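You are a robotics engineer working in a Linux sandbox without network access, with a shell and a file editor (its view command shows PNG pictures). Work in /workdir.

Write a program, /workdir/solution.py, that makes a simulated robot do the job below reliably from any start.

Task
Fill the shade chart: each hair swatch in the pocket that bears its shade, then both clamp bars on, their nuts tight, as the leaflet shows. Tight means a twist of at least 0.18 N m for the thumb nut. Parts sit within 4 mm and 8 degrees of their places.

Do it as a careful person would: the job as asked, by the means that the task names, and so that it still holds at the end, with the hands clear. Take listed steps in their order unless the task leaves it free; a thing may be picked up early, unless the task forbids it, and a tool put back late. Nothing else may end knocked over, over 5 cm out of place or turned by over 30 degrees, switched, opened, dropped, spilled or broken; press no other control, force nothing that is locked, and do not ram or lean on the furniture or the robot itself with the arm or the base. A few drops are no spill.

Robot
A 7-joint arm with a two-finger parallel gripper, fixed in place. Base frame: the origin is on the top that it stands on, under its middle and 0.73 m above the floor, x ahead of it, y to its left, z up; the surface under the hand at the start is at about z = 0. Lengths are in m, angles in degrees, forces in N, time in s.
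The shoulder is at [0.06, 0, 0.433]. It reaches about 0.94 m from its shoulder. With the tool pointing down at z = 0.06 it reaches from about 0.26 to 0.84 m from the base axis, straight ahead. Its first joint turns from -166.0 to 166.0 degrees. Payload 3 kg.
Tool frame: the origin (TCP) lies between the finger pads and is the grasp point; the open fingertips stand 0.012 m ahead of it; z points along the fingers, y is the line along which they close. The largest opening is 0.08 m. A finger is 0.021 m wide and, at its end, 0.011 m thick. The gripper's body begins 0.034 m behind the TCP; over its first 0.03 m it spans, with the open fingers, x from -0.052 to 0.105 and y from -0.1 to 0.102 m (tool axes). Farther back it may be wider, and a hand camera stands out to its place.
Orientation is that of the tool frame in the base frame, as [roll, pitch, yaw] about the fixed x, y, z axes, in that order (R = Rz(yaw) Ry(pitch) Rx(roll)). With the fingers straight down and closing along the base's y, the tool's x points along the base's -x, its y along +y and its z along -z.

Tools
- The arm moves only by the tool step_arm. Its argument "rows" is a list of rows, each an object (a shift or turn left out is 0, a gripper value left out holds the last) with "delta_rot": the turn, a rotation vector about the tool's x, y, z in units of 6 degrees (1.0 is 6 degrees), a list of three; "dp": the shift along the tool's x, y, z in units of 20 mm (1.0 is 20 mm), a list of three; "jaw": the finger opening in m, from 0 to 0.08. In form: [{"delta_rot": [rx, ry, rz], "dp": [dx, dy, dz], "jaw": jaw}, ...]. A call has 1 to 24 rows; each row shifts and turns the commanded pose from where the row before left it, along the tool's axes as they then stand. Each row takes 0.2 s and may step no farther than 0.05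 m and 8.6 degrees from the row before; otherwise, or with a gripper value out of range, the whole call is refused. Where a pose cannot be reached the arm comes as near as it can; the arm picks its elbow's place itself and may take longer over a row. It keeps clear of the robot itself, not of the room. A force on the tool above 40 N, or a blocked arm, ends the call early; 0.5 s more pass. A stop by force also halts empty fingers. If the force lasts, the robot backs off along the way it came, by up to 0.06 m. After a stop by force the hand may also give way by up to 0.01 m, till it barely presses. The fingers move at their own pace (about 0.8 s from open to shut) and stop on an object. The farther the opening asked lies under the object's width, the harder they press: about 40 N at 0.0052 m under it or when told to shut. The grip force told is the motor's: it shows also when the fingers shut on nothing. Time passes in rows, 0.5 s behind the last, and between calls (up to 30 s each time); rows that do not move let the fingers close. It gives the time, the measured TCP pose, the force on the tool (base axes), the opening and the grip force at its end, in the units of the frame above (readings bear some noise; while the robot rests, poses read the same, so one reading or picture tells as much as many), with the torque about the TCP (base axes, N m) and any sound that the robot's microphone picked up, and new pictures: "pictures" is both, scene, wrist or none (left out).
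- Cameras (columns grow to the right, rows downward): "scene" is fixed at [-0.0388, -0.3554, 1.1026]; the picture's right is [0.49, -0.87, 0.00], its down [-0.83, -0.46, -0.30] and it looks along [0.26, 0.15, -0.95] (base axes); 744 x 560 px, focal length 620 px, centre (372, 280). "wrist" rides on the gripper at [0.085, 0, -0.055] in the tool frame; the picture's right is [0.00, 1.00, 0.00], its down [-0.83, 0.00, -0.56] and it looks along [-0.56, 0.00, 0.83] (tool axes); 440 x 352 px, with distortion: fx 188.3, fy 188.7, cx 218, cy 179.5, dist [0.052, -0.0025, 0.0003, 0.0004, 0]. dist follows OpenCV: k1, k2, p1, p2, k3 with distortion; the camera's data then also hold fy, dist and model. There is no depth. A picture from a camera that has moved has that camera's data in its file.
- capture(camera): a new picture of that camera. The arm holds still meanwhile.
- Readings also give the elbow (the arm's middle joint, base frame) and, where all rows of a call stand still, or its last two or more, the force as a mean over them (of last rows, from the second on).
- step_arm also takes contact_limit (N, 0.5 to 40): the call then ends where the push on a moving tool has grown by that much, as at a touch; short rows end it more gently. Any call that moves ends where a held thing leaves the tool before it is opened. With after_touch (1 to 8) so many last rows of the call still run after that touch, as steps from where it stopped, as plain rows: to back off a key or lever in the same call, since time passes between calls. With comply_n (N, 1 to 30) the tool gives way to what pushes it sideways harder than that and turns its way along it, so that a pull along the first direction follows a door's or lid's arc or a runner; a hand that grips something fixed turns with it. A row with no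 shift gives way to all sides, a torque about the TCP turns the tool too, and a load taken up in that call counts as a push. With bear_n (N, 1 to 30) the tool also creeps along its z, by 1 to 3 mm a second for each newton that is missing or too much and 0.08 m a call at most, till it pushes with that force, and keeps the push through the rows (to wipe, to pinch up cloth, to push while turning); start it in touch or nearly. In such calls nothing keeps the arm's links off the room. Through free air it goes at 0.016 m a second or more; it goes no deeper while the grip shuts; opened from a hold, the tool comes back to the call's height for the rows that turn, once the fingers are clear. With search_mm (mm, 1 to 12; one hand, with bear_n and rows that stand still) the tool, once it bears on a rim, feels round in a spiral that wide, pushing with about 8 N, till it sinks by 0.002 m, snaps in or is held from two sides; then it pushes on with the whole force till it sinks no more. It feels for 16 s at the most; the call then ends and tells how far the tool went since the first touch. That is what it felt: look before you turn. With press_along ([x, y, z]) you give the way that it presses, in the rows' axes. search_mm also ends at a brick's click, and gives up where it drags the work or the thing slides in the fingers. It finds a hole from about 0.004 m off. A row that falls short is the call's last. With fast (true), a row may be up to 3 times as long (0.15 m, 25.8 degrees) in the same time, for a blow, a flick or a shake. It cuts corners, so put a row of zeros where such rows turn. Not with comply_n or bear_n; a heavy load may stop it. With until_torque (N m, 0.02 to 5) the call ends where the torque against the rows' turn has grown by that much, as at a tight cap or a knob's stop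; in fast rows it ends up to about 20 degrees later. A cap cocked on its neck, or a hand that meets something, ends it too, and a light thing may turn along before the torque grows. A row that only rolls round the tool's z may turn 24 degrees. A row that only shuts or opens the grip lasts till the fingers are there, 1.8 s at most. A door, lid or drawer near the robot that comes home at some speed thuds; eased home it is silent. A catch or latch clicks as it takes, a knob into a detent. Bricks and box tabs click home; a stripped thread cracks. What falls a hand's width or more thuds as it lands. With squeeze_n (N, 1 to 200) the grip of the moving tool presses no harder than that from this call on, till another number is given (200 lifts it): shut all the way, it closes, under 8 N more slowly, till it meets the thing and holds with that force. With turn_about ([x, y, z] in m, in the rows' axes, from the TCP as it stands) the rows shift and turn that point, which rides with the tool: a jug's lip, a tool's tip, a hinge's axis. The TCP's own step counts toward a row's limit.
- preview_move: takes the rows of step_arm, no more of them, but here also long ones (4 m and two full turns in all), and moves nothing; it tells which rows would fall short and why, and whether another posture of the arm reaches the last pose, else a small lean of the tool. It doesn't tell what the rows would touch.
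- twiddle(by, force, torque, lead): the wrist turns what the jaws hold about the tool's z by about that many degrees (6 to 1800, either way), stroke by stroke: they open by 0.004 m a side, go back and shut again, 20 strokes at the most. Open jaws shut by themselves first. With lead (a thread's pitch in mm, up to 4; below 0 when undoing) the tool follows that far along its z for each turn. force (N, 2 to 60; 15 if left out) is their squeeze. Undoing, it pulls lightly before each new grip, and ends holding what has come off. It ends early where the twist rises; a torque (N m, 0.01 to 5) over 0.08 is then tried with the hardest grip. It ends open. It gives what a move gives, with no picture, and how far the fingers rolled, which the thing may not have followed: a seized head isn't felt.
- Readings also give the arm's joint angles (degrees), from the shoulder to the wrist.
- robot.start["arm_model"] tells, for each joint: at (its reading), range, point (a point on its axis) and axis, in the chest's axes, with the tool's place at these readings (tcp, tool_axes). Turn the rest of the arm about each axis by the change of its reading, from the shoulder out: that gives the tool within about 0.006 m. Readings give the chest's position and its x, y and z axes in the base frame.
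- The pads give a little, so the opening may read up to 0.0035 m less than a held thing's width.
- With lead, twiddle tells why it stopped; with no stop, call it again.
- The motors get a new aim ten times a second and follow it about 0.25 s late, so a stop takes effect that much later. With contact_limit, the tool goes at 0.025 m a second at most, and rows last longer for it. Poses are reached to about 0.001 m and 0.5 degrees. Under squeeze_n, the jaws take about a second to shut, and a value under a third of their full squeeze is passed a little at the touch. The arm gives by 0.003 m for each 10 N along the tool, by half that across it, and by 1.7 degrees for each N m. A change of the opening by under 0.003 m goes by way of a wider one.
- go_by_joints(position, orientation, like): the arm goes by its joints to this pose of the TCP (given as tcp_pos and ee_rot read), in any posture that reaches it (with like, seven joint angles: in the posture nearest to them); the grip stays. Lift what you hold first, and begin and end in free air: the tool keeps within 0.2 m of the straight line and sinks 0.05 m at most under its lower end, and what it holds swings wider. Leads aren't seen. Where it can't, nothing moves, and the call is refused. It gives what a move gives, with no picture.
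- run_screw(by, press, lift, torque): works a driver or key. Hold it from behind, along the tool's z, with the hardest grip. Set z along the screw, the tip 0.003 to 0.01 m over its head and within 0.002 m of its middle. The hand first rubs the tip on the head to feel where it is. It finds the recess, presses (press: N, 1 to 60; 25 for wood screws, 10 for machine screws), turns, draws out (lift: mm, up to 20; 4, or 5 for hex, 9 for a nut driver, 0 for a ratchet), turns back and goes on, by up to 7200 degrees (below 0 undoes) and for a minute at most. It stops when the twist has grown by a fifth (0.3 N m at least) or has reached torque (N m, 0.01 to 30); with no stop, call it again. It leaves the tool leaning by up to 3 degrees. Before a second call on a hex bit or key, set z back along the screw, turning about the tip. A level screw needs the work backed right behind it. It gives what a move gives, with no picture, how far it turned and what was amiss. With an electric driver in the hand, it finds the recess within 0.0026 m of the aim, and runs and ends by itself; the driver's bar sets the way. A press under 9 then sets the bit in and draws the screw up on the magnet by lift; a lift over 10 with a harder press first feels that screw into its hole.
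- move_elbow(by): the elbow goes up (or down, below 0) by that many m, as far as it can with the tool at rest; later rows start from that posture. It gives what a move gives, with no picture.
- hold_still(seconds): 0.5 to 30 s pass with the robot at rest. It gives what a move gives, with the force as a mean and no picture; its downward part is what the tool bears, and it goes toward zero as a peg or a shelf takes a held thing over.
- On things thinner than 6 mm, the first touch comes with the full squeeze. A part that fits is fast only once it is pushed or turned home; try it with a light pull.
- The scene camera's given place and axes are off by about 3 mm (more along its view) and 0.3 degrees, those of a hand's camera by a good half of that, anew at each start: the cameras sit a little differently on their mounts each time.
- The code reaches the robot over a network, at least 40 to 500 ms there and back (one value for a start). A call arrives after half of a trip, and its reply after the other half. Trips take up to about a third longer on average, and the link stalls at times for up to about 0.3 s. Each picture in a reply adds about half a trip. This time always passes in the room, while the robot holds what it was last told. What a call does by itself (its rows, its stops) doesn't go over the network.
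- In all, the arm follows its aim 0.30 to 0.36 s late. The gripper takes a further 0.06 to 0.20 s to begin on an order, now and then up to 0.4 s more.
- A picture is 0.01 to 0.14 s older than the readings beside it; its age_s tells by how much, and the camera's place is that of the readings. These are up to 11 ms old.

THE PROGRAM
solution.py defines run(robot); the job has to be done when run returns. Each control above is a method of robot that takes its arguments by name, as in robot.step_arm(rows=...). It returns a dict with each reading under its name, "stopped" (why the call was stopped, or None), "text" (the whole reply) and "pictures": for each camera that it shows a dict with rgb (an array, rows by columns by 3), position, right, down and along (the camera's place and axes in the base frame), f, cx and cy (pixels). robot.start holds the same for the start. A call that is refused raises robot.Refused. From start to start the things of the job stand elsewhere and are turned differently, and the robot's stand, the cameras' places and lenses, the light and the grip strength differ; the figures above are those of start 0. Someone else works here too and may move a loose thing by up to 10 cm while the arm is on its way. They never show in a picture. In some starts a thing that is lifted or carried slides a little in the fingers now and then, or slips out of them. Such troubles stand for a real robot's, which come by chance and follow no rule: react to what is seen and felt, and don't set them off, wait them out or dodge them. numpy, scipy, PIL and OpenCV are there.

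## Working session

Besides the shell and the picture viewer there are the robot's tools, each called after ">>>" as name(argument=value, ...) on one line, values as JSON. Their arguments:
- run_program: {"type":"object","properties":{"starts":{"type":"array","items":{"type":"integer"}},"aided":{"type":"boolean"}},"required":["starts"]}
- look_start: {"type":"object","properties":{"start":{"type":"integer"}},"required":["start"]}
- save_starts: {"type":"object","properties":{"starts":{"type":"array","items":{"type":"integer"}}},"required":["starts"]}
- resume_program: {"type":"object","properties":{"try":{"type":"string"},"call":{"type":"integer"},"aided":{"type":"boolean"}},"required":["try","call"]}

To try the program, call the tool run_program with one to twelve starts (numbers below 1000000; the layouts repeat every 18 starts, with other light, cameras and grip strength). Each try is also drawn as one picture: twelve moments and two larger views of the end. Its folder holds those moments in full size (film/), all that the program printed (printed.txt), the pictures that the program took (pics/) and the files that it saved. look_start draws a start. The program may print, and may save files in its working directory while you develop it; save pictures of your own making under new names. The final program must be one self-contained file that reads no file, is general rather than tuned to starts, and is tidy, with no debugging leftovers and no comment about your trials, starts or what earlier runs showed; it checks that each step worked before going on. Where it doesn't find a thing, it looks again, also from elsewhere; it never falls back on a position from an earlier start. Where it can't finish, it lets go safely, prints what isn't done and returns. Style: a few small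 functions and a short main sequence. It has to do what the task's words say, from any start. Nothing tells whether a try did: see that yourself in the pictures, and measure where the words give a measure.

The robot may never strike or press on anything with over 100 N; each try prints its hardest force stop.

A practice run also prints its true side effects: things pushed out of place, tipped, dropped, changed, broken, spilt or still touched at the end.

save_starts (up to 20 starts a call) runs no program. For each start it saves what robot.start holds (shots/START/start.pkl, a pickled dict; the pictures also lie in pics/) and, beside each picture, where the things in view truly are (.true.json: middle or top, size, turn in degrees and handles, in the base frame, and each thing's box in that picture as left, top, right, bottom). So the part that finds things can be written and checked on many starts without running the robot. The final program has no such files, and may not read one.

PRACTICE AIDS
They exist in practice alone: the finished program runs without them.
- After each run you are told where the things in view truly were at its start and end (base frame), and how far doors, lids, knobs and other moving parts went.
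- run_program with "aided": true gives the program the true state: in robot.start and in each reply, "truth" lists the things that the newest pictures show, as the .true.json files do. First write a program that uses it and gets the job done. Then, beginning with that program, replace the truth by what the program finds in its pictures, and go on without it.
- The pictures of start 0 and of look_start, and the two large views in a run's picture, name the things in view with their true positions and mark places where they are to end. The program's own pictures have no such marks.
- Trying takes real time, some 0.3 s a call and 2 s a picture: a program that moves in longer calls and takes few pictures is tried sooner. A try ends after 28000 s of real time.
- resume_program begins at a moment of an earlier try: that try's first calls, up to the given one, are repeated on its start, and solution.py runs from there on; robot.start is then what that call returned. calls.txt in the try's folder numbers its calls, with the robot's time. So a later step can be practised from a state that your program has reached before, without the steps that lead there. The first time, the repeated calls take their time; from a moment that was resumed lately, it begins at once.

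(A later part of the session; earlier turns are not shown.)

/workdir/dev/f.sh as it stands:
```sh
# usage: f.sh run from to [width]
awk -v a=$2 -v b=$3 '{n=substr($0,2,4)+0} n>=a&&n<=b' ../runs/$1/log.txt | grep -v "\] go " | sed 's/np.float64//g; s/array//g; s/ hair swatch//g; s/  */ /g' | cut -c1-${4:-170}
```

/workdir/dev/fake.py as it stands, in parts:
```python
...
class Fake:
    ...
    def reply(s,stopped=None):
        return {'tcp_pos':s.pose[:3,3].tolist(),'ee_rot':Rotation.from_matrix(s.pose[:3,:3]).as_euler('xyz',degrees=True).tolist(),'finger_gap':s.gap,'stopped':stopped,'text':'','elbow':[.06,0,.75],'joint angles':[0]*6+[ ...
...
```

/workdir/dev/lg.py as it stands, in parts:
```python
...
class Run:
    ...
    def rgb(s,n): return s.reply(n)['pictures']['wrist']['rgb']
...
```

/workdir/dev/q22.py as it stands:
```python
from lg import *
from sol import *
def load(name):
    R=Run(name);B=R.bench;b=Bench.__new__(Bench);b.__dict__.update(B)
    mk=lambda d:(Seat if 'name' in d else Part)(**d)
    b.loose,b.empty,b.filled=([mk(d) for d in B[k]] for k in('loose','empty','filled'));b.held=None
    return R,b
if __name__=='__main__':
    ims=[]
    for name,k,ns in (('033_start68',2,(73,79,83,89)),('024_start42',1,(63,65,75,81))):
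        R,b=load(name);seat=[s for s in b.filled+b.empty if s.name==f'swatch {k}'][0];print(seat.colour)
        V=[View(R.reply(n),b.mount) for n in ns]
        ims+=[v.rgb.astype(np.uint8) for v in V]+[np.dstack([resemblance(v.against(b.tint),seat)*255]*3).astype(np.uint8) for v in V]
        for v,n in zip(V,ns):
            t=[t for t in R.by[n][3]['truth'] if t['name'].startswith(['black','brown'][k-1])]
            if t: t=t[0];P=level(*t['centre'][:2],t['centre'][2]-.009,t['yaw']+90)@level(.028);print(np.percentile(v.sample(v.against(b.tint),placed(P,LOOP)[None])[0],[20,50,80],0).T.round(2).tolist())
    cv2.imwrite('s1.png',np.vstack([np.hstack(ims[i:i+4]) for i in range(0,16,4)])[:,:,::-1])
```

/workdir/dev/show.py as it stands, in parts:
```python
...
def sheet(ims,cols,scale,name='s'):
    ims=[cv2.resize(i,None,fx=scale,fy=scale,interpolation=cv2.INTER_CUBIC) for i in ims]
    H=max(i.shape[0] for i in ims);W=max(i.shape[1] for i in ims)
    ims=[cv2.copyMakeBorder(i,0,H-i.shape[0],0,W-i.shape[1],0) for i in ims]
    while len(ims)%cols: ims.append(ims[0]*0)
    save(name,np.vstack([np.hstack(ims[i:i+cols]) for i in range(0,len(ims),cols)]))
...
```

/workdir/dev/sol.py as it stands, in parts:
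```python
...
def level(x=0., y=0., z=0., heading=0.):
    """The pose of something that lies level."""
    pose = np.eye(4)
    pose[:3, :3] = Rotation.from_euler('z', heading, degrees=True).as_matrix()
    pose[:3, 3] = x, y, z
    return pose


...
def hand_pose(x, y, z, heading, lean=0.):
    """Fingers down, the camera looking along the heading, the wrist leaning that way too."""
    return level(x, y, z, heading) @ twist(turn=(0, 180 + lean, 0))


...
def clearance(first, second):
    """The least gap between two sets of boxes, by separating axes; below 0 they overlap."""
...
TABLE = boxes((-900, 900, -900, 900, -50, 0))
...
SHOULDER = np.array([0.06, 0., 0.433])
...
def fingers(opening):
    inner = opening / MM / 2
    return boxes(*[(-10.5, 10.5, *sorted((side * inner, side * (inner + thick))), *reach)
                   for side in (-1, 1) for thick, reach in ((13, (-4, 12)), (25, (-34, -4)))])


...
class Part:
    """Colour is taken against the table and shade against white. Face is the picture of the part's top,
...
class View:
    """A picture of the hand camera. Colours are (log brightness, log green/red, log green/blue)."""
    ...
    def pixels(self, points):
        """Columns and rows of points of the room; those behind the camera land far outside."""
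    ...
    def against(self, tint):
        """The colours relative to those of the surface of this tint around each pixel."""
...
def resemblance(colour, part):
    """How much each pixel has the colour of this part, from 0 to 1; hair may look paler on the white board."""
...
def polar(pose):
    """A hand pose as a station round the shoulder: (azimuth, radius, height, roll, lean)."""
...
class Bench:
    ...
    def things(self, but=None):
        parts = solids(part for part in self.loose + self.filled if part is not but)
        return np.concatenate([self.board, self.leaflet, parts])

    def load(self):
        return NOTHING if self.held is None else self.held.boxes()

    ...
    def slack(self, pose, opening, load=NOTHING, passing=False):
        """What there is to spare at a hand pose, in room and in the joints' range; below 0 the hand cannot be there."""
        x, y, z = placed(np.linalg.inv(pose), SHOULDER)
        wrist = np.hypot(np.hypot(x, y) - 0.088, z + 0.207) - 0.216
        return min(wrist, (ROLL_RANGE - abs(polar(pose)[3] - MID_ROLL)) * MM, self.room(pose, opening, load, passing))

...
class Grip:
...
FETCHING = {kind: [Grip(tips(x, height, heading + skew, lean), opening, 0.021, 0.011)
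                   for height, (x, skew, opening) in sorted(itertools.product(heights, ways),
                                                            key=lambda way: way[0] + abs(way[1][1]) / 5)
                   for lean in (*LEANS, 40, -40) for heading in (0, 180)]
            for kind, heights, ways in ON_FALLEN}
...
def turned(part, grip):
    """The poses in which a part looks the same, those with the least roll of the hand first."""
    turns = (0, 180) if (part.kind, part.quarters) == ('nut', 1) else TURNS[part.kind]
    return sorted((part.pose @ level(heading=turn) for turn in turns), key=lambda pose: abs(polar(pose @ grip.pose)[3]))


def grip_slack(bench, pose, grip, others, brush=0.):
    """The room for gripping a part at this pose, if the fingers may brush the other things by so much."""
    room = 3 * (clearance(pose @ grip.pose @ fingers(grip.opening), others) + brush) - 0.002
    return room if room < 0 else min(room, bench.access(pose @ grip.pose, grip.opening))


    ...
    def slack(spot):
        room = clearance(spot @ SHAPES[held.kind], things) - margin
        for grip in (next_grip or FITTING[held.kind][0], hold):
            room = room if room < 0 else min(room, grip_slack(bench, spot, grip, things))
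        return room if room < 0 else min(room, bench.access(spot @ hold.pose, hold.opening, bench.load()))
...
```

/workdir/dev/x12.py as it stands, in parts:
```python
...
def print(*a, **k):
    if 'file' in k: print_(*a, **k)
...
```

>>> run_program(starts=[80,83,87,88,89,90,91,92], aided=true)

```text
start 80: the program ran to its end; ended at 3052 s after 1337 calls; force stops 0; side effects: none; picture: runs/044_start80/film.png
truly, at the start (base frame, m): black hair swatch middle [0.455, 0.203, 0.009], turned -84.0 degrees; brown hair swatch middle [0.3, -0.291, 0.009], turned -119.0 degrees; gold hair swatch middle [0.133, 0.296, 0.009], turned -108.0 degrees; cream hair swatch middle [0.174, -0.271, 0.009], turned -77.0 degrees; grey hair swatch middle [0.436, -0.424, 0.009], turned -122.0 degrees; orange hair swatch middle [0.376, 0.288, 0.009], turned -87.0 degrees; red hair swatch middle [0.259, -0.46, 0.009], turned -81.0 degrees; pink hair swatch middle [0.258, 0.256, 0.009], turned -126.0 degrees; purple hair swatch middle [0.319, -0.211, 0.009], turned -110.0 degrees; blue hair swatch middle [0.471, 0.382, 0.009], turned -98.0 degrees; teal hair swatch middle [0.273, 0.415, 0.009], turned -106.0 degrees; green hair swatch middle [0.119, -0.347, 0.009], turned -74.0 degrees; clamp bar middle [0.358, 0.19, 0.006], turned -10.0 degrees; clamp bar middle [0.28, -0.239, 0.006], turned -10.0 degrees; thumb nut middle [0.55, 0.238, 0.009], turned -87.0 degrees; thumb nut middle [0.484, -0.348, 0.009], turned -111.0 degrees
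truly, at the end (base frame, m): black hair swatch middle [0.353, 0.084, 0.019], turned -99.0 degrees; brown hair swatch middle [0.346, 0.047, 0.019], turned -99.0 degrees; cream hair swatch middle [0.326, -0.065, 0.019], turned -99.0 degrees; grey hair swatch middle [0.319, -0.102, 0.019], turned -99.0 degrees; orange hair swatch middle [0.312, -0.14, 0.019], turned -100.0 degrees; red hair swatch middle [0.25, 0.104, 0.019], turned -100.0 degrees; pink hair swatch middle [0.243, 0.066, 0.019], turned -99.0 degrees; purple hair swatch middle [0.236, 0.028, 0.019], turned -98.0 degrees; blue hair swatch middle [0.222, -0.046, 0.019], turned -100.0 degrees; teal hair swatch middle [0.216, -0.083, 0.019], turned -100.0 degrees; green hair swatch middle [0.209, -0.12, 0.019], turned -100.0 degrees; clamp bar middle [0.297, 0.106, 0.018], turned -97.0 degrees; clamp bar middle [0.277, -0.427, 0.006], turned -63.0 degrees; thumb nut middle [0.55, 0.238, 0.009], turned -87.0 degrees; leaflet middle [0.589, -0.072, 0.133], turned -100.0 degrees

start 83: the program ran to its end; ended at 3146 s after 1326 calls; force stops 0; side effects: none; picture: runs/044_start83/film.png
truly, at the start (base frame, m): black hair swatch middle [0.393, 0.199, 0.009], turned -102.0 degrees; brown hair swatch middle [0.379, -0.321, 0.009], turned -127.0 degrees; cream hair swatch middle [0.086, -0.253, 0.009], turned -130.0 degrees; grey hair swatch middle [0.315, -0.451, 0.009], turned -102.0 degrees; orange hair swatch middle [0.511, 0.294, 0.009], turned -98.0 degrees; red hair swatch middle [0.062, -0.385, 0.009], turned -120.0 degrees; pink hair swatch middle [0.3, 0.259, 0.009], turned -124.0 degrees; purple hair swatch middle [0.289, -0.251, 0.009], turned -101.0 degrees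; blue hair swatch middle [0.468, 0.391, 0.009], turned -128.0 degrees; teal hair swatch middle [0.359, 0.386, 0.009], turned -78.0 degrees; green hair swatch middle [0.188, -0.37, 0.009], turned -81.0 degrees; clamp bar middle [0.345, 0.177, 0.006], turned -9.0 degrees; clamp bar middle [0.258, -0.213, 0.006], turned -12.0 degrees; thumb nut middle [0.515, 0.192, 0.009], turned -96.0 degrees; thumb nut middle [0.363, -0.389, 0.009], turned -81.0 degrees; leaflet middle [0.59, -0.069, 0.133], turned -102.0 degrees
truly, at the end (base frame, m): black hair swatch middle [0.353, 0.086, 0.019], turned -102.0 degrees; brown hair swatch middle [0.347, 0.049, 0.019], turned -102.0 degrees; gold hair swatch middle [0.339, 0.009, 0.019], turned -98.0 degrees; cream hair swatch middle [0.326, -0.063, 0.019], turned -102.0 degrees; grey hair swatch middle [0.319, -0.103, 0.019], turned -98.0 degrees; orange hair swatch middle [0.313, -0.139, 0.019], turned -101.0 degrees; pink hair swatch middle [0.243, 0.067, 0.019], turned -101.0 degrees; purple hair swatch middle [0.237, 0.03, 0.019], turned -102.0 degrees; blue hair swatch middle [0.222, -0.046, 0.019], turned -100.0 degrees; teal hair swatch middle [0.216, -0.083, 0.019], turned -100.0 degrees; green hair swatch middle [0.209, -0.121, 0.019], turned -99.0 degrees; clamp bar middle [0.359, -0.032, 0.035], turned 80.0 degrees; clamp bar middle [0.256, -0.013, 0.035], turned 80.0 degrees; thumb nut middle [0.519, 0.107, 0.013], turned -112.0 degrees; thumb nut middle [0.363, -0.389, 0.009], turned -81.0 degrees; leaflet middle [0.59, -0.069, 0.133], turned -102.0 degrees

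start 87: the program ran to its end; ended at 2450 s after 1091 calls; force stops 0; side effects: none; picture: runs/044_start87/film.png
truly, at the start (base frame, m): black hair swatch middle [0.403, 0.08, 0.009], turned -120.0 degrees; brown hair swatch middle [0.231, -0.272, 0.009], turned -120.0 degrees; gold hair swatch middle [0.183, 0.277, 0.009], turned -107.0 degrees; cream hair swatch middle [0.151, -0.312, 0.009], turned -95.0 degrees; grey hair swatch middle [0.319, -0.535, 0.009], turned -89.0 degrees; orange hair swatch middle [0.421, 0.19, 0.009], turned -115.0 degrees; red hair swatch middle [0.07, -0.456, 0.009], turned -97.0 degrees; pink hair swatch middle [0.199, 0.165, 0.009], turned -73.0 degrees; purple hair swatch middle [0.417, -0.453, 0.009], turned -110.0 degrees; blue hair swatch middle [0.455, 0.287, 0.009], turned -73.0 degrees; teal hair swatch middle [0.239, 0.331, 0.009], turned -95.0 degrees; green hair swatch middle [0.204, -0.47, 0.009], turned -71.0 degrees; clamp bar middle [0.358, 0.119, 0.006], turned -10.0 degrees; clamp bar middle [0.279, -0.31, 0.006], turned -10.0 degrees; thumb nut middle [0.555, 0.149, 0.009], turned -135.0 degrees; thumb nut middle [0.467, -0.404, 0.009], turned -99.0 degrees
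truly, at the end (base frame, m): black hair swatch middle [0.354, 0.015, 0.019], turned -102.0 degrees; brown hair swatch middle [0.346, -0.024, 0.019], turned -100.0 degrees; gold hair swatch middle [0.339, -0.062, 0.019], turned -98.0 degrees; cream hair swatch middle [0.326, -0.135, 0.019], turned -101.0 degrees; grey hair swatch middle [0.319, -0.174, 0.019], turned -98.0 degrees; orange hair swatch middle [0.313, -0.21, 0.019], turned -100.0 degrees; red hair swatch middle [0.25, 0.034, 0.019], turned -102.0 degrees; pink hair swatch middle [0.243, -0.005, 0.019], turned -100.0 degrees; purple hair swatch middle [0.236, -0.042, 0.019], turned -101.0 degrees; blue hair swatch middle [0.222, -0.117, 0.019], turned -98.0 degrees; teal hair swatch middle [0.216, -0.153, 0.019], turned -101.0 degrees; green hair swatch middle [0.209, -0.191, 0.019], turned -99.0 degrees; clamp bar middle [0.257, -0.084, 0.035], turned 80.0 degrees; clamp bar middle [0.359, -0.103, 0.035], turned -100.0 degrees; thumb nut middle [0.257, -0.084, 0.056], turned 126.0 degrees; thumb nut middle [0.36, -0.103, 0.056], turned -143.0 degrees

start 88: the program ran to its end; ended at 1459 s after 720 calls; force stops 0; side effects: none; picture: runs/044_start88/film.png
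truly, at the start (base frame, m): black hair swatch middle [0.237, 0.416, 0.009], turned -49.0 degrees; brown hair swatch middle [0.498, -0.017, 0.009], turned -84.0 degrees; gold hair swatch middle [-0.081, 0.296, 0.009], turned -60.0 degrees; grey hair swatch middle [0.608, -0.143, 0.009], turned -33.0 degrees; orange hair swatch middle [0.099, 0.421, 0.009], turned -47.0 degrees; pink hair swatch middle [0.032, 0.293, 0.009], turned -64.0 degrees; purple hair swatch middle [0.526, -0.106, 0.009], turned -56.0 degrees; blue hair swatch middle [0.093, 0.532, 0.009], turned -66.0 degrees; teal hair swatch middle [-0.026, 0.44, 0.009], turned -27.0 degrees; green hair swatch middle [0.4, -0.197, 0.009], turned -80.0 degrees; clamp bar middle [0.169, 0.338, 0.006], turned 35.0 degrees; clamp bar middle [0.417, -0.021, 0.006], turned 35.0 degrees; thumb nut middle [0.215, 0.487, 0.009], turned -76.0 degrees; thumb nut middle [0.59, -0.022, 0.009], turned -18.0 degrees; leaflet middle [0.514, 0.329, 0.133], turned -56.0 degrees
truly, at the end (base frame, m): black hair swatch middle [0.239, 0.26, 0.019], turned -55.0 degrees; brown hair swatch middle [0.262, 0.228, 0.019], turned -53.0 degrees; gold hair swatch middle [0.283, 0.197, 0.019], turned -53.0 degrees; cream hair swatch middle [0.325, 0.135, 0.019], turned -56.0 degrees; grey hair swatch middle [0.348, 0.104, 0.019], turned -55.0 degrees; orange hair swatch middle [0.368, 0.074, 0.019], turned -58.0 degrees; red hair swatch middle [0.154, 0.2, 0.019], turned -55.0 degrees; pink hair swatch middle [0.174, 0.169, 0.019], turned -56.0 degrees; purple hair swatch middle [0.196, 0.139, 0.019], turned -58.0 degrees; blue hair swatch middle [0.24, 0.074, 0.019], turned -53.0 degrees; teal hair swatch middle [0.262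, 0.044, 0.019], turned -55.0 degrees; green hair swatch middle [0.282, 0.013, 0.019], turned -55.0 degrees; clamp bar middle [0.328, 0.182, 0.035], turned -55.0 degrees; clamp bar middle [0.241, 0.122, 0.035], turned -55.0 degrees; thumb nut middle [0.327, 0.182, 0.056], turned 101.0 degrees; thumb nut middle [0.241, 0.122, 0.056], turned 31.0 degrees

start 89: the program ran to its end; ended at 2209 s after 1077 calls; force stops 0; side effects: none; picture: runs/044_start89/film.png
truly, at the start (base frame, m): black hair swatch middle [0.444, 0.155, 0.009], turned -131.0 degrees; brown hair swatch middle [0.327, -0.345, 0.009], turned -94.0 degrees; gold hair swatch middle [0.231, 0.27, 0.009], turned -72.0 degrees; cream hair swatch middle [0.22, -0.341, 0.009], turned -135.0 degrees; grey hair swatch middle [0.298, -0.504, 0.009], turned -133.0 degrees; orange hair swatch middle [0.37, 0.239, 0.009], turned -93.0 degrees; red hair swatch middle [0.101, -0.38, 0.009], turned -96.0 degrees; pink hair swatch middle [0.19, 0.171, 0.009], turned -79.0 degrees; purple hair swatch middle [0.28, -0.428, 0.009], turned -101.0 degrees; blue hair swatch middle [0.457, 0.32, 0.009], turned -112.0 degrees; teal hair swatch middle [0.158, 0.306, 0.009], turned -108.0 degrees; green hair swatch middle [0.158, -0.452, 0.009], turned -119.0 degrees; clamp bar middle [0.358, 0.119, 0.006], turned -10.0 degrees; clamp bar middle [0.279, -0.31, 0.006], turned -10.0 degrees; thumb nut middle [0.49, 0.215, 0.009], turned -74.0 degrees; thumb nut middle [0.372, -0.445, 0.009], turned -133.0 degrees
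truly, at the end (base frame, m): black hair swatch middle [0.353, 0.013, 0.019], turned -98.0 degrees; brown hair swatch middle [0.346, -0.023, 0.019], turned -100.0 degrees; gold hair swatch middle [0.339, -0.061, 0.019], turned -98.0 degrees; cream hair swatch middle [0.326, -0.136, 0.019], turned -100.0 degrees; grey hair swatch middle [0.319, -0.172, 0.019], turned -100.0 degrees; orange hair swatch middle [0.312, -0.21, 0.019], turned -100.0 degrees; red hair swatch middle [0.25, 0.033, 0.019], turned -101.0 degrees; pink hair swatch middle [0.243, -0.005, 0.019], turned -99.0 degrees; purple hair swatch middle [0.236, -0.04, 0.019], turned -102.0 degrees; blue hair swatch middle [0.222, -0.117, 0.019], turned -98.0 degrees; teal hair swatch middle [0.216, -0.153, 0.019], turned -100.0 degrees; green hair swatch middle [0.208, -0.191, 0.019], turned -100.0 degrees; clamp bar middle [0.36, -0.103, 0.035], turned -100.0 degrees; clamp bar middle [0.257, -0.084, 0.035], turned -101.0 degrees; thumb nut middle [0.36, -0.103, 0.056], turned -131.0 degrees; thumb nut middle [0.257, -0.084, 0.056], turned -105.0 degrees

start 90: the program ran to its end; ended at 2504 s after 1169 calls; force stops 0; side effects: none; picture: runs/044_start90/film.png
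truly, at the start (base frame, m): black hair swatch middle [0.376, 0.142, 0.009], turned -85.0 degrees; brown hair swatch middle [0.427, -0.365, 0.009], turned -110.0 degrees; cream hair swatch middle [0.117, -0.306, 0.009], turned -91.0 degrees; grey hair swatch middle [0.285, -0.54, 0.009], turned -79.0 degrees; orange hair swatch middle [0.4, 0.227, 0.009], turned -93.0 degrees; red hair swatch middle [0.064, -0.451, 0.009], turned -108.0 degrees; purple hair swatch middle [0.253, -0.359, 0.009], turned -81.0 degrees; blue hair swatch middle [0.437, 0.305, 0.009], turned -97.0 degrees; green hair swatch middle [0.2, -0.418, 0.009], turned -119.0 degrees; clamp bar middle [0.35, 0.107, 0.006], turned -3.0 degrees; clamp bar middle [0.279, -0.31, 0.006], turned -10.0 degrees; thumb nut middle [0.5, 0.17, 0.009], turned -96.0 degrees; thumb nut middle [0.353, -0.465, 0.009], turned -70.0 degrees; leaflet middle [0.593, -0.145, 0.133], turned -100.0 degrees
truly, at the end (base frame, m): black hair swatch middle [0.353, 0.014, 0.019], turned -99.0 degrees; brown hair swatch middle [0.346, -0.023, 0.019], turned -100.0 degrees; gold hair swatch middle [0.34, -0.06, 0.019], turned -102.0 degrees; cream hair swatch middle [0.326, -0.134, 0.019], turned -101.0 degrees; grey hair swatch middle [0.319, -0.171, 0.019], turned -103.0 degrees; orange hair swatch middle [0.312, -0.211, 0.019], turned -98.0 degrees; red hair swatch middle [0.25, 0.033, 0.019], turned -100.0 degrees; pink hair swatch middle [0.243, -0.005, 0.019], turned -100.0 degrees; purple hair swatch middle [0.236, -0.042, 0.019], turned -100.0 degrees; blue hair swatch middle [0.222, -0.116, 0.019], turned -100.0 degrees; teal hair swatch middle [0.216, -0.154, 0.019], turned -100.0 degrees; green hair swatch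 middle [0.209, -0.191, 0.019], turned -100.0 degrees; clamp bar middle [0.257, -0.085, 0.035], turned 80.0 degrees; clamp bar middle [0.36, -0.103, 0.035], turned -100.0 degrees; thumb nut middle [0.36, -0.103, 0.056], turned -151.0 degrees; thumb nut middle [0.257, -0.084, 0.056], turned -47.0 degrees

start 91: the program ran to its end; ended at 1739 s after 682 calls; force stops 0; side effects: none; picture: runs/044_start91/film.png
truly, at the start (base frame, m): black hair swatch middle [0.364, 0.127, 0.009], turned -112.0 degrees; brown hair swatch middle [0.339, -0.362, 0.009], turned -85.0 degrees; gold hair swatch middle [0.185, 0.27, 0.009], turned -109.0 degrees; cream hair swatch middle [0.233, -0.333, 0.009], turned -123.0 degrees; grey hair swatch middle [0.332, -0.536, 0.009], turned -101.0 degrees; orange hair swatch middle [0.4, 0.227, 0.009], turned -93.0 degrees; red hair swatch middle [0.065, -0.453, 0.009], turned -104.0 degrees; pink hair swatch middle [0.243, 0.14, 0.009], turned -105.0 degrees; purple hair swatch middle [0.375, -0.464, 0.009], turned -111.0 degrees; blue hair swatch middle [0.528, 0.26, 0.009], turned -109.0 degrees; teal hair swatch middle [0.341, 0.34, 0.009], turned -120.0 degrees; green hair swatch middle [0.211, -0.46, 0.009], turned -64.0 degrees; clamp bar middle [0.356, 0.102, 0.006], turned -8.0 degrees; clamp bar middle [0.279, -0.31, 0.006], turned -10.0 degrees; thumb nut middle [0.479, 0.176, 0.009], turned -74.0 degrees; thumb nut middle [0.446, -0.427, 0.009], turned -112.0 degrees
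truly, at the end (base frame, m): black hair swatch middle [0.354, 0.015, 0.019], turned -102.0 degrees; brown hair swatch middle [0.347, -0.022, 0.019], turned -103.0 degrees; gold hair swatch middle [0.34, -0.061, 0.019], turned -100.0 degrees; cream hair swatch middle [0.326, -0.134, 0.019], turned -102.0 degrees; grey hair swatch middle [0.319, -0.174, 0.019], turned -98.0 degrees; orange hair swatch middle [0.312, -0.209, 0.019], turned -100.0 degrees; red hair swatch middle [0.25, 0.034, 0.019], turned -101.0 degrees; pink hair swatch middle [0.243, -0.004, 0.019], turned -99.0 degrees; purple hair swatch middle [0.236, -0.042, 0.019], turned -100.0 degrees; blue hair swatch middle [0.222, -0.117, 0.019], turned -99.0 degrees; teal hair swatch middle [0.216, -0.154, 0.019], turned -99.0 degrees; green hair swatch middle [0.209, -0.191, 0.019], turned -101.0 degrees; clamp bar middle [0.359, -0.102, 0.035], turned 80.0 degrees; clamp bar middle [0.256, -0.084, 0.035], turned -100.0 degrees; thumb nut middle [0.36, -0.103, 0.056], turned -160.0 degrees; thumb nut middle [0.257, -0.084, 0.056], turned -49.0 degrees

start 92: the program ran to its end; ended at 2088 s after 944 calls; force stops 0; side effects: none; picture: runs/044_start92/film.png
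truly, at the start (base frame, m): black hair swatch middle [0.403, 0.076, 0.009], turned -104.0 degrees; brown hair swatch middle [0.321, -0.286, 0.009], turned -116.0 degrees; cream hair swatch middle [0.116, -0.363, 0.009], turned -97.0 degrees; grey hair swatch middle [0.352, -0.5, 0.009], turned -79.0 degrees; orange hair swatch middle [0.395, 0.203, 0.009], turned -97.0 degrees; red hair swatch middle [0.141, -0.465, 0.009], turned -106.0 degrees; pink hair swatch middle [0.304, 0.184, 0.009], turned -136.0 degrees; purple hair swatch middle [0.265, -0.361, 0.009], turned -126.0 degrees; blue hair swatch middle [0.504, 0.302, 0.009], turned -85.0 degrees; green hair swatch middle [0.177, -0.414, 0.009], turned -92.0 degrees; clamp bar middle [0.358, 0.119, 0.006], turned -10.0 degrees; clamp bar middle [0.279, -0.31, 0.006], turned -10.0 degrees; thumb nut middle [0.504, 0.186, 0.009], turned -104.0 degrees; thumb nut middle [0.429, -0.444, 0.009], turned -102.0 degrees; leaflet middle [0.593, -0.145, 0.133], turned -100.0 degrees
truly, at the end (base frame, m): black hair swatch middle [0.353, 0.015, 0.019], turned -103.0 degrees; brown hair swatch middle [0.346, -0.023, 0.019], turned -100.0 degrees; gold hair swatch middle [0.339, -0.061, 0.019], turned -99.0 degrees; cream hair swatch middle [0.326, -0.134, 0.019], turned -101.0 degrees; grey hair swatch middle [0.319, -0.173, 0.019], turned -98.0 degrees; orange hair swatch middle [0.312, -0.21, 0.019], turned -100.0 degrees; red hair swatch middle [0.25, 0.033, 0.019], turned -100.0 degrees; pink hair swatch middle [0.243, -0.003, 0.019], turned -103.0 degrees; purple hair swatch middle [0.236, -0.042, 0.019], turned -100.0 degrees; blue hair swatch middle [0.223, -0.117, 0.019], turned -99.0 degrees; teal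 hair swatch middle [0.216, -0.154, 0.019], turned -99.0 degrees; green hair swatch middle [0.209, -0.191, 0.019], turned -99.0 degrees; clamp bar middle [0.36, -0.102, 0.035], turned -100.0 degrees; clamp bar middle [0.256, -0.084, 0.035], turned -100.0 degrees; thumb nut middle [0.36, -0.103, 0.056], turned 180.0 degrees; thumb nut middle [0.257, -0.084, 0.056], turned -23.0 degrees
```

```bash
cd /workdir/dev; cp final.py ../solution.py; for r in 80 83 87 88 89 90 91 92; do echo -n "$r:$(grep -c DROP ../runs/044_start$r/log.txt) "; done; echo; for r in 80 83; do echo == $r; grep "DROP\|stray\|SETBACK\|fetch\|RECOVER\|gripped\|=====\|Error" ../runs/044_start$r/log.txt | awk '/DROP/{d=NR} {a[NR]=$0} END{for(i=d-2;i<=NR&&i<d+42;i++) print a[i]}' | sed 's/np.float64//g; s/array//g; s/ hair swatch//g; s/  */ /g' | cut -c1-135; done
```

```text
80:7 83:6 87:8 88:6 89:9 90:9 91:6 92:5 
== 80
[1087 2447.3] ===== near bar
[1095 2470.2] gripped 0.0151
[1096 2470.2] DROP 11 17
[1097 2475.2] SETBACK near bar it has slipped out of the fingers
[1097 2475.2] RECOVER near bar 1
[1121 2524.3] stray near bar 0.832 [295.41 102.74 13.62] -96.3205 ('clamp bar', ([ 2.3, -0.3]), (-0.3))
[1129 2542.9] stray near bar 0.9324 [295.43 102.03 16.17] 83.7896 ('clamp bar', ([ 3. , -0.3]), (179.8))
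[1129 2542.9] stray near bar 0.3971 [ 295.14 -321.52 10.24] -54.1188 ('clamp bar', ([-2.5, 0.8]), (-0.1))
[1137 2565.7] stray near bar 0.5223 [ 295.01 -323.01 10.55] -53.7071 ('clamp bar', ([-1.4, -0.2]), (0.3))
[1137 2565.7] stray near bar 0.0669 [ 270.21 -257.38 32.55] -53.4194 ('clamp bar', ([-69.1, 18.3]), (0.6))
[1145 2590.8] stray near bar 0.5072 [ 284.56 -308.45 10.59] 126.2759 ('clamp bar', ([-19.3, -0.1]), (-179.7))
[1145 2590.8] fetch 0 [ 0. 0. 13.] [-53.96 0.4 0.02 0.25 0.04]
[1151 2607.3] gripped 0.0155
[1180 2665.6] stray near bar 0.8281 [295.36 102.02 13.65] -96.3763 ('clamp bar', ([ 3. , -0.3]), (-0.4))
[1188 2682.5] stray near bar 0.9343 [296.19 103.69 14.51] -95.9626 ('clamp bar', ([1.3, 0.3]), (0.0))
[1188 2682.5] stray near bar 0.322 [ 249.63 -369.89 9.54] -62.7648 ('clamp bar', ([-35.6, 0.9]), (0.2))
[1197 2709.3] stray near bar 0.5402 [ 264.88 -399.21 10.48] 117.1646 ('clamp bar', ([-2.5, 1.2]), (-179.8))
[1197 2709.3] stray near bar 0.0561 [230.5 57.49 33.34] 89.3703 ('clamp bar', ([ 54.1, -60.2]), (-174.6))
[1207 2739.0] stray near bar 0.0862 [247.8 57.64 45.48] -72.2351 ('clamp bar', ([ 52.1, -43. ]), (23.8))
[1207 2739.0] fetch 0 [ 0. 0. 13.] [-62.83 0.45 0.02 -0. -0.01]
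[1213 2757.7] gripped 0.0152
[1243 2818.2] stray near bar 0.8265 [295.46 102.15 13.9 ] 83.7641 ('clamp bar', ([ 2.9, -0.2]), (179.8))
[1251 2836.0] stray near bar 0.9344 [295.23 101.65 16.14] 83.8631 ('clamp bar', ([ 3.4, -0.4]), (179.9))
[1251 2836.0] stray near bar 0.3263 [ 328.04 -368.65 9.29] 125.6639 ('clamp bar', ([-21.9, 1.1]), (179.7))
[1260 2863.8] stray near bar 0.5375 [ 338.63 -383.78 10.22] 125.9129 ('clamp bar', ([-3.4, 0.8]), (179.9))
[1260 2863.8] stray near bar 0.0552 [230.11 57.4 33.23] -89.9946 ('clamp bar', ([ 54.2, -60.6]), (6.0))
[1268 2890.7] stray near bar 0.1191 [278.06 22. 10.31] 89.861 ('clamp bar', ([84.4, -9.2]), (-174.1))
[1268 2890.7] fetch 0 [ 0. 0. 13.] [-54.02 0.47 0.02 -0.07 -0.01]
[1274 2910.6] gripped 0.0153
[1304 2969.5] stray near bar 0.832 [295.35 102.08 14.5 ] -96.3318 ('clamp bar', ([ 3. , -0.3]), (-0.3))
[1312 2985.7] stray near bar 0.9339 [296.17 103.09 14.69] -95.884 ('clamp bar', ([1.9, 0.4]), (0.1))
[1312 2985.7] stray near bar 0.2892 [ 240.35 -354.48 9.75] -62.4569 ('clamp bar', ([-81.3, 0.3]), (0.5))
[1321 3008.6] stray near bar 0.4918 [ 276.26 -426.44 10.55] -63.0953 ('clamp bar', ([-0.8, -0.4]), (-0.1))
[1321 3008.6] stray near bar 0.0557 [230.06 57.44 33.44] -90.0389 ('clamp bar', ([ 54.2, -60.6]), (6.0))
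[1329 3032.0] stray near bar 0.1101 [280.93 -36.32 9.08] -89.9839 ('clamp bar', ([142.1, -0.2]), (6.0))
[1329 3032.0] fetch 42 [60. 0. 13.] [33.84 0.29 0.03 50.27 -1.33]
[1334 3046.6] gripped 0.0109
[1337 3052.1] SETBACK in recover near bar it has slipped out of the fingers
[1337 3052.1] RECOVERED near bar None
[1337 3052.1] ===== far bar
[1337 3052.1] SETBACK far bar it is not to be seen
[1337 3052.1] RECOVER far bar 2
 if _S['clock'] > 2600 or time.time() - _S.setdefault('t0', time.time()) > 4200: raise KeyError('time')
KeyError: 'time'
== 83
[ 689 1541.1] ===== far nut
[ 698 1559.9] gripped 0.0256
[ 699 1559.9] DROP 18 24
[ 701 1568.6] SETBACK far nut it has slipped out of the fingers
[ 701 1568.6] RECOVER far nut 1
[ 725 1617.0] stray far nut 0.3768 [330.78 73.03 24.66] 110.5201 ('thumb nut', ([ 136.1, -139.9]), (-129.5))
[ 733 1634.2] stray far nut 0.2832 [359.53 79.78 22.57] -12.1948 ('thumb nut', ([ 115.9, -118.4]), (107.8))
[ 733 1634.2] stray far nut 0.2939 [ 359.4 -385.24 15.96] 99.3047 ('thumb nut', ([-4.3, -3. ]), (-179.7))
[ 739 1653.1] stray far nut 0.4354 [ 360.49 -390.34 17.55] -176.3314 ('thumb nut', ([ 0.9, -2.7]), (-95.3))
[ 739 1653.1] stray far nut 0.3442 [329.73 150.15 3.07] -160.8259 ('thumb nut', ([ 69.9, -179.4]), (-40.8))
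[ 747 1675.2] stray far nut 0.3183 [330.73 150.77 2.01] -22.8789 ('thumb nut', ([ 68.9, -178.8]), (97.1))
[ 747 1675.2] fetch 32 [ 0. 0. 20.64] [29.11 0.31 0.02 53.01 30. ]
[ 753 1691.0] gripped 0.0
[ 754 1692.8] SETBACK in recover far nut the fingers closed to 0 mm
[ 792 1767.5] stray far nut 0.3247 [331.84 73.06 24.87] 20.5135 ('thumb nut', ([ 135.6, -139. ]), (140.5))
[ 800 1787.4] stray far nut 0.2395 [359.42 78.3 21.69] -90.1822 ('thumb nut', ([ 117.3, -117.7]), (29.8))
[ 800 1787.4] stray far nut 0.3231 [ 358.69 -384.72 15.51] 135.7052 ('thumb nut', ([-4.9, -3.6]), (-143.3))
[ 808 1812.9] stray far nut 0.4189 [ 360.54 -389.93 17.44] 167.4116 ('thumb nut', ([ 0.5, -2.6]), (-111.6))
[ 808 1812.9] stray far nut 0.3058 [517.84 119.7 6.9 ] -151.3514 ('thumb nut', ([ 2.2, -1.2]), (-31.4))
[ 808 1812.9] stray far nut 0.3192 [518.3 120.06 6.51] -64.6504 ('thumb nut', ([ 1.7, -1. ]), (55.3))
[ 808 1812.9] fetch 110 [ 0. 0. 26.94] [ 14.68 0.47 0.03 -34.33 -40. ]
[ 815 1857.9] gripped 0.0
[ 816 1860.7] SETBACK in recover far nut the fingers closed to 0 mm
[ 875 1978.1] stray far nut 0.3682 [518.93 118.71 6.99] 90.2359 ('thumb nut', ([ 1.6, -0.3]), (-151.8))
[ 875 1978.1] stray far nut 0.3868 [519.76 118.78 6.98] -79.6195 ('thumb nut', ([1.2, 0.4]), (38.4))
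[ 875 1978.1] stray far nut 0.3159 [ 359.31 -386.14 15.45] -99.4366 ('thumb nut', ([-3.4, -3.2]), (-18.4))
[ 881 2007.6] stray far nut 0.3532 [ 360.89 -390.01 17.07] 67.2491 ('thumb nut', ([ 0.7, -2.2]), (148.2))
[ 881 2007.6] stray far nut 0.3141 [330.06 80.23 23.48] 167.4241 ('thumb nut', ([ 124.3, -149. ]), (-74.6))
[ 891 2036.9] stray far nut 0.2835 [331.33 83.43 23.69] -97.327 ('thumb nut', ([ 120.9, -149.4]), (20.7))
[ 891 2036.9] fetch 110 [ 0. 0. 26.94] [ 14.49 0.47 0.03 -34.1 -40. ]
[ 897 2061.3] gripped 0.0
[ 898 2063.9] SETBACK in recover far nut the fingers closed to 0 mm
[ 954 2174.3] stray far nut 0.3792 [518.64 118.31 6.67] 38.6805 ('thumb nut', ([ 0.8, -0. ]), (155.7))
[ 954 2174.3] stray far nut 0.4051 [518.93 117.62 7.11] 127.7142 ('thumb nut', ([1.3, 0.6]), (-115.3))
[ 954 2174.3] stray far nut 0.3122 [329.5 79.88 23.4 ] 172.0014 ('thumb nut', ([ 120.9, -151.1]), (-71.0))
[ 962 2209.9] stray far nut 0.2434 [331.98 80.45 23.48] -47.6695 ('thumb nut', ([ 119.3, -149.1]), (69.3))
[ 962 2209.9] stray far nut 0.3073 [ 359.03 -386.31 15.37] 78.6089 ('thumb nut', ([-3.3, -3.5]), (159.6))
[ 968 2235.7] stray far nut 0.3727 [ 360.73 -390.39 17.56] 161.0681 ('thumb nut', ([ 1. , -2.5]), (-117.9))
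[ 968 2235.7] fetch 110 [ 0. 0. 26.94] [ 14.37 0.47 0.03 -36.66 -40. ]
[ 975 2267.8] gripped 0.02
[ 975 2267.8] SETBACK in recover far nut there is no room to set it down
[ 975 2267.8] RECOVERED far nut None
[ 975 2267.8] ===== far nut
[ 975 2267.8] SETBACK far nut there is no room to set it down
```

```bash
cd /workdir/dev; F() { sed 's/np.float64//g; s/array//g; s/ hair swatch//g; s/  */ /g' | cut -c1-135; }; grep "DROP\|stray\|SETBACK\|fetch\|RECOVER\|gripped\|=====\|Error" ../runs/044_start80/log.txt | awk '/far bar/&&!d{d=NR} {a[NR]=$0} END{for(i=d;i<=NR&&i<d+48;i++) print a[i]}' | F; echo; grep "DROP\|SETBACK\|fetch\|RECOVER\|gripped\|=====\|Error" ../runs/044_start83/log.txt | tail -24 | F
```

```text
[1023 2304.0] ===== far bar
[1031 2321.2] gripped 0.0152
[1032 2321.2] DROP 12 20
[1033 2326.8] SETBACK far bar it has slipped out of the fingers
[1033 2326.8] RECOVER far bar 1
[1058 2377.9] stray far bar 0.827 [403.91 40.23 22.71] -129.8646 ('clamp bar', ([1.5, 0.1]), (179.1))
[1064 2392.4] stray far bar 0.8685 [404.97 40.88 22. ] -129.5336 ('clamp bar', ([ 2.7, -0.3]), (179.5))
[1064 2392.4] fetch 45 [60. 0. 15.31] [-0.56 0.31 0.05 51.03 23.87]
[1070 2410.8] gripped 0.0151
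[1087 2447.3] RECOVERED far bar (0, ('clamp bar', ([0.2, 0.3]), (180.0)))
[1087 2447.3] ===== near bar
[1095 2470.2] gripped 0.0151
[1096 2470.2] DROP 11 17
[1097 2475.2] SETBACK near bar it has slipped out of the fingers
[1097 2475.2] RECOVER near bar 1
[1121 2524.3] stray near bar 0.832 [295.41 102.74 13.62] -96.3205 ('clamp bar', ([ 2.3, -0.3]), (-0.3))
[1129 2542.9] stray near bar 0.9324 [295.43 102.03 16.17] 83.7896 ('clamp bar', ([ 3. , -0.3]), (179.8))
[1129 2542.9] stray near bar 0.3971 [ 295.14 -321.52 10.24] -54.1188 ('clamp bar', ([-2.5, 0.8]), (-0.1))
[1137 2565.7] stray near bar 0.5223 [ 295.01 -323.01 10.55] -53.7071 ('clamp bar', ([-1.4, -0.2]), (0.3))
[1137 2565.7] stray near bar 0.0669 [ 270.21 -257.38 32.55] -53.4194 ('clamp bar', ([-69.1, 18.3]), (0.6))
[1145 2590.8] stray near bar 0.5072 [ 284.56 -308.45 10.59] 126.2759 ('clamp bar', ([-19.3, -0.1]), (-179.7))
[1145 2590.8] fetch 0 [ 0. 0. 13.] [-53.96 0.4 0.02 0.25 0.04]
[1151 2607.3] gripped 0.0155
[1180 2665.6] stray near bar 0.8281 [295.36 102.02 13.65] -96.3763 ('clamp bar', ([ 3. , -0.3]), (-0.4))
[1188 2682.5] stray near bar 0.9343 [296.19 103.69 14.51] -95.9626 ('clamp bar', ([1.3, 0.3]), (0.0))
[1188 2682.5] stray near bar 0.322 [ 249.63 -369.89 9.54] -62.7648 ('clamp bar', ([-35.6, 0.9]), (0.2))
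[1197 2709.3] stray near bar 0.5402 [ 264.88 -399.21 10.48] 117.1646 ('clamp bar', ([-2.5, 1.2]), (-179.8))
[1197 2709.3] stray near bar 0.0561 [230.5 57.49 33.34] 89.3703 ('clamp bar', ([ 54.1, -60.2]), (-174.6))
[1207 2739.0] stray near bar 0.0862 [247.8 57.64 45.48] -72.2351 ('clamp bar', ([ 52.1, -43. ]), (23.8))
[1207 2739.0] fetch 0 [ 0. 0. 13.] [-62.83 0.45 0.02 -0. -0.01]
[1213 2757.7] gripped 0.0152
[1243 2818.2] stray near bar 0.8265 [295.46 102.15 13.9 ] 83.7641 ('clamp bar', ([ 2.9, -0.2]), (179.8))
[1251 2836.0] stray near bar 0.9344 [295.23 101.65 16.14] 83.8631 ('clamp bar', ([ 3.4, -0.4]), (179.9))
[1251 2836.0] stray near bar 0.3263 [ 328.04 -368.65 9.29] 125.6639 ('clamp bar', ([-21.9, 1.1]), (179.7))
[1260 2863.8] stray near bar 0.5375 [ 338.63 -383.78 10.22] 125.9129 ('clamp bar', ([-3.4, 0.8]), (179.9))
[1260 2863.8] stray near bar 0.0552 [230.11 57.4 33.23] -89.9946 ('clamp bar', ([ 54.2, -60.6]), (6.0))
[1268 2890.7] stray near bar 0.1191 [278.06 22. 10.31] 89.861 ('clamp bar', ([84.4, -9.2]), (-174.1))
[1268 2890.7] fetch 0 [ 0. 0. 13.] [-54.02 0.47 0.02 -0.07 -0.01]
[1274 2910.6] gripped 0.0153
[1304 2969.5] stray near bar 0.832 [295.35 102.08 14.5 ] -96.3318 ('clamp bar', ([ 3. , -0.3]), (-0.3))
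[1312 2985.7] stray near bar 0.9339 [296.17 103.09 14.69] -95.884 ('clamp bar', ([1.9, 0.4]), (0.1))
[1312 2985.7] stray near bar 0.2892 [ 240.35 -354.48 9.75] -62.4569 ('clamp bar', ([-81.3, 0.3]), (0.5))
[1321 3008.6] stray near bar 0.4918 [ 276.26 -426.44 10.55] -63.0953 ('clamp bar', ([-0.8, -0.4]), (-0.1))
[1321 3008.6] stray near bar 0.0557 [230.06 57.44 33.44] -90.0389 ('clamp bar', ([ 54.2, -60.6]), (6.0))
[1329 3032.0] stray near bar 0.1101 [280.93 -36.32 9.08] -89.9839 ('clamp bar', ([142.1, -0.2]), (6.0))
[1329 3032.0] fetch 42 [60. 0. 13.] [33.84 0.29 0.03 50.27 -1.33]
[1334 3046.6] gripped 0.0109
[1337 3052.1] SETBACK in recover near bar it has slipped out of the fingers

[ 977 2302.5] SETBACK in recover far nut it has slipped out of the fingers
[1048 2459.4] fetch 110 [ 0. 0. 26.94] [ 13.62 0.47 0.03 -34.33 -40. ]
[1054 2484.2] gripped 0.0
[1055 2486.8] SETBACK in recover far nut the fingers closed to 0 mm
[1055 2486.8] RECOVERED far nut (0, ('thumb nut', ([-0.1, 0.3]), (-161.7)))
[1055 2486.8] ===== far nut
[1055 2486.8] SETBACK far nut it does not lie where it was seen
[1055 2486.8] RECOVER far nut 3
[1107 2606.6] fetch 32 [ 0. 0. 20.64] [29.17 0.31 0.02 52.84 30. ]
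[1113 2624.0] gripped 0.0
[1114 2626.0] SETBACK in recover far nut the fingers closed to 0 mm
[1168 2743.8] SETBACK in recover far nut it is nowhere to be seen
[1238 2927.3] fetch 106 [ 0. 0. 26.64] [ 13.38 0.47 0.03 -27.79 -30. ]
[1244 2945.4] gripped 0.0
[1245 2947.6] SETBACK in recover far nut the fingers closed to 0 mm
[1318 3112.7] fetch 106 [ 0. 0. 26.64] [ 13.2 0.47 0.03 -27.46 -30. ]
[1325 3143.2] gripped 0.0
[1326 3145.8] SETBACK in recover far nut the fingers closed to 0 mm
[1326 3145.8] RECOVERED far nut (0, ('thumb nut', ([-0.7, -0.2]), (-157.3)))
[1326 3145.8] ===== far nut
[1326 3145.8] SETBACK far nut it does not lie where it was seen
[1326 3145.8] RECOVER far nut 4
 if _S['clock'] > 2600 or time.time() - _S.setdefault('t0', time.time()) > 4200: raise KeyError('time')
KeyError: 'time'
```

```bash
cd /workdir/dev; cat > q39.py <<'E'
from q22 import *
import sol,time
R,b=load('044_start83');b.shunned=[]
b.loose=[p for p in b.loose if p.pose[1,3]<0]
print('leaflet foot',(np.linalg.inv(b.chart)@b.leaflet[0])[:3,3])
for z in (.004,.0065):
    s=Part('nut',level(.5185,.119,z,-30));others=b.things()
    best={}
    t=time.time()
    for i,g in enumerate(FETCHING['nut']):
        room=5*clearance(s.pose@g.pose@fingers(g.opening),TABLE)
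        for pose in turned(s,g):
            v=min(room,grip_slack(b,pose,g,others))
            k=(i//28)
            if v>best.get(k,(-9,))[0]: best[k]=(round(v,4),i,g.opening,polar(pose@g.pose).round(2).tolist())
    print(z,best,time.time()-t)
az,r=polar(s.pose)[:2];toward=level(*SHOULDER[:2],0,az)
for ahead,lean in ((.05,20),(0,10),(-.04,0),(-.06,-10)):
    print(ahead,lean,[round(b.slack(toward@hand_pose(r+ahead,side,z,0,lean),.036,passing=True),4) for side,z in ((-.07,.1),(0,.1),(.07,.1),(0,.2))])
ims=[]
for n in (707,711,790,792,1055):
    n=max(k for k in R.files if k<=n);v=View(R.reply(n),b.mount);x,y=v.pixels(np.array([.5185,.119,.013])).round().astype(int);print(n,x,y)
for n in R.files:
    if 755<n<875:
        v=View(R.reply(n),b.mount);x,y=v.pixels(np.array([.5185,.119,.013])).round().astype(int)
        if 25<x<415 and 25<y<300 and len(ims)<16:
            ims+=[v.rgb[y-24:y+24,x-24:x+24].astype(np.uint8).copy(),np.dstack([resemblance(v.against(b.tint),s)[y-24:y+24,x-24:x+24]*255]*3).astype(np.uint8)]
            print(n,v.against(b.tint)[y-1:y+2,x-1:x+2].mean((0,1)).round(2))
sheet(ims,8,3,'s1')
E
python q39.py
```

```text
leaflet foot [0.24 0.01 0.13]
0.004 {0: (np.float64(-0.0047), 14, 0.036, [14.55, 0.47, 0.02, -29.55, -0.0]), 1: (np.float64(-0.0017), 43, 0.036, [14.55, 0.47, 0.02, 150.45, -0.0]), 2: (np.float64(0.0005), 82, 0.036, [14.55, 0.47, 0.03, -29.55, -40.0]), 3: (np.float64(0.0035), 111, 0.036, [14.55, 0.47, 0.03, -29.55, -40.0])} 3.1873443126678467
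0.0065 {0: (np.float64(-0.0022), 15, 0.036, [14.55, 0.47, 0.02, 150.45, -0.0]), 1: (np.float64(-0.0), 52, 0.036, [14.55, 0.47, 0.03, 150.45, 40.0]), 2: (np.float64(0.003), 83, 0.036, [14.55, 0.47, 0.03, -29.55, -40.0]), 3: (0.006, 110, 0.036, [14.55, 0.47, 0.03, -29.55, -40.0])} 3.602482318878174
0.05 20 [np.float64(-0.0818), np.float64(-0.0721), np.float64(-0.0563), np.float64(-0.0441)]
0 10 [np.float64(-0.0643), np.float64(-0.0346), np.float64(-0.0048), np.float64(-0.0004)]
-0.04 0 [np.float64(-0.0204), 0.006, 0.006, 0.006]
-0.06 -10 [np.float64(0.003), 0.006, 0.006, 0.006]
707 338 169
711 85 162
790 469 321
792 571 -279
1054 226 202
758 [-0.64 -0.11 -0.11]
760 [-0.52 -0.13 -0.12]
762 [-0.53 -0.13 -0.12]
773 [-0.6  -0.13 -0.11]
775 [-0.51 -0.14 -0.1 ]
777 [-0.76 -0.11 -0.09]
782 [-0.55 -0.12 -0.14]
784 [-0.41 -0.12 -0.12]
```

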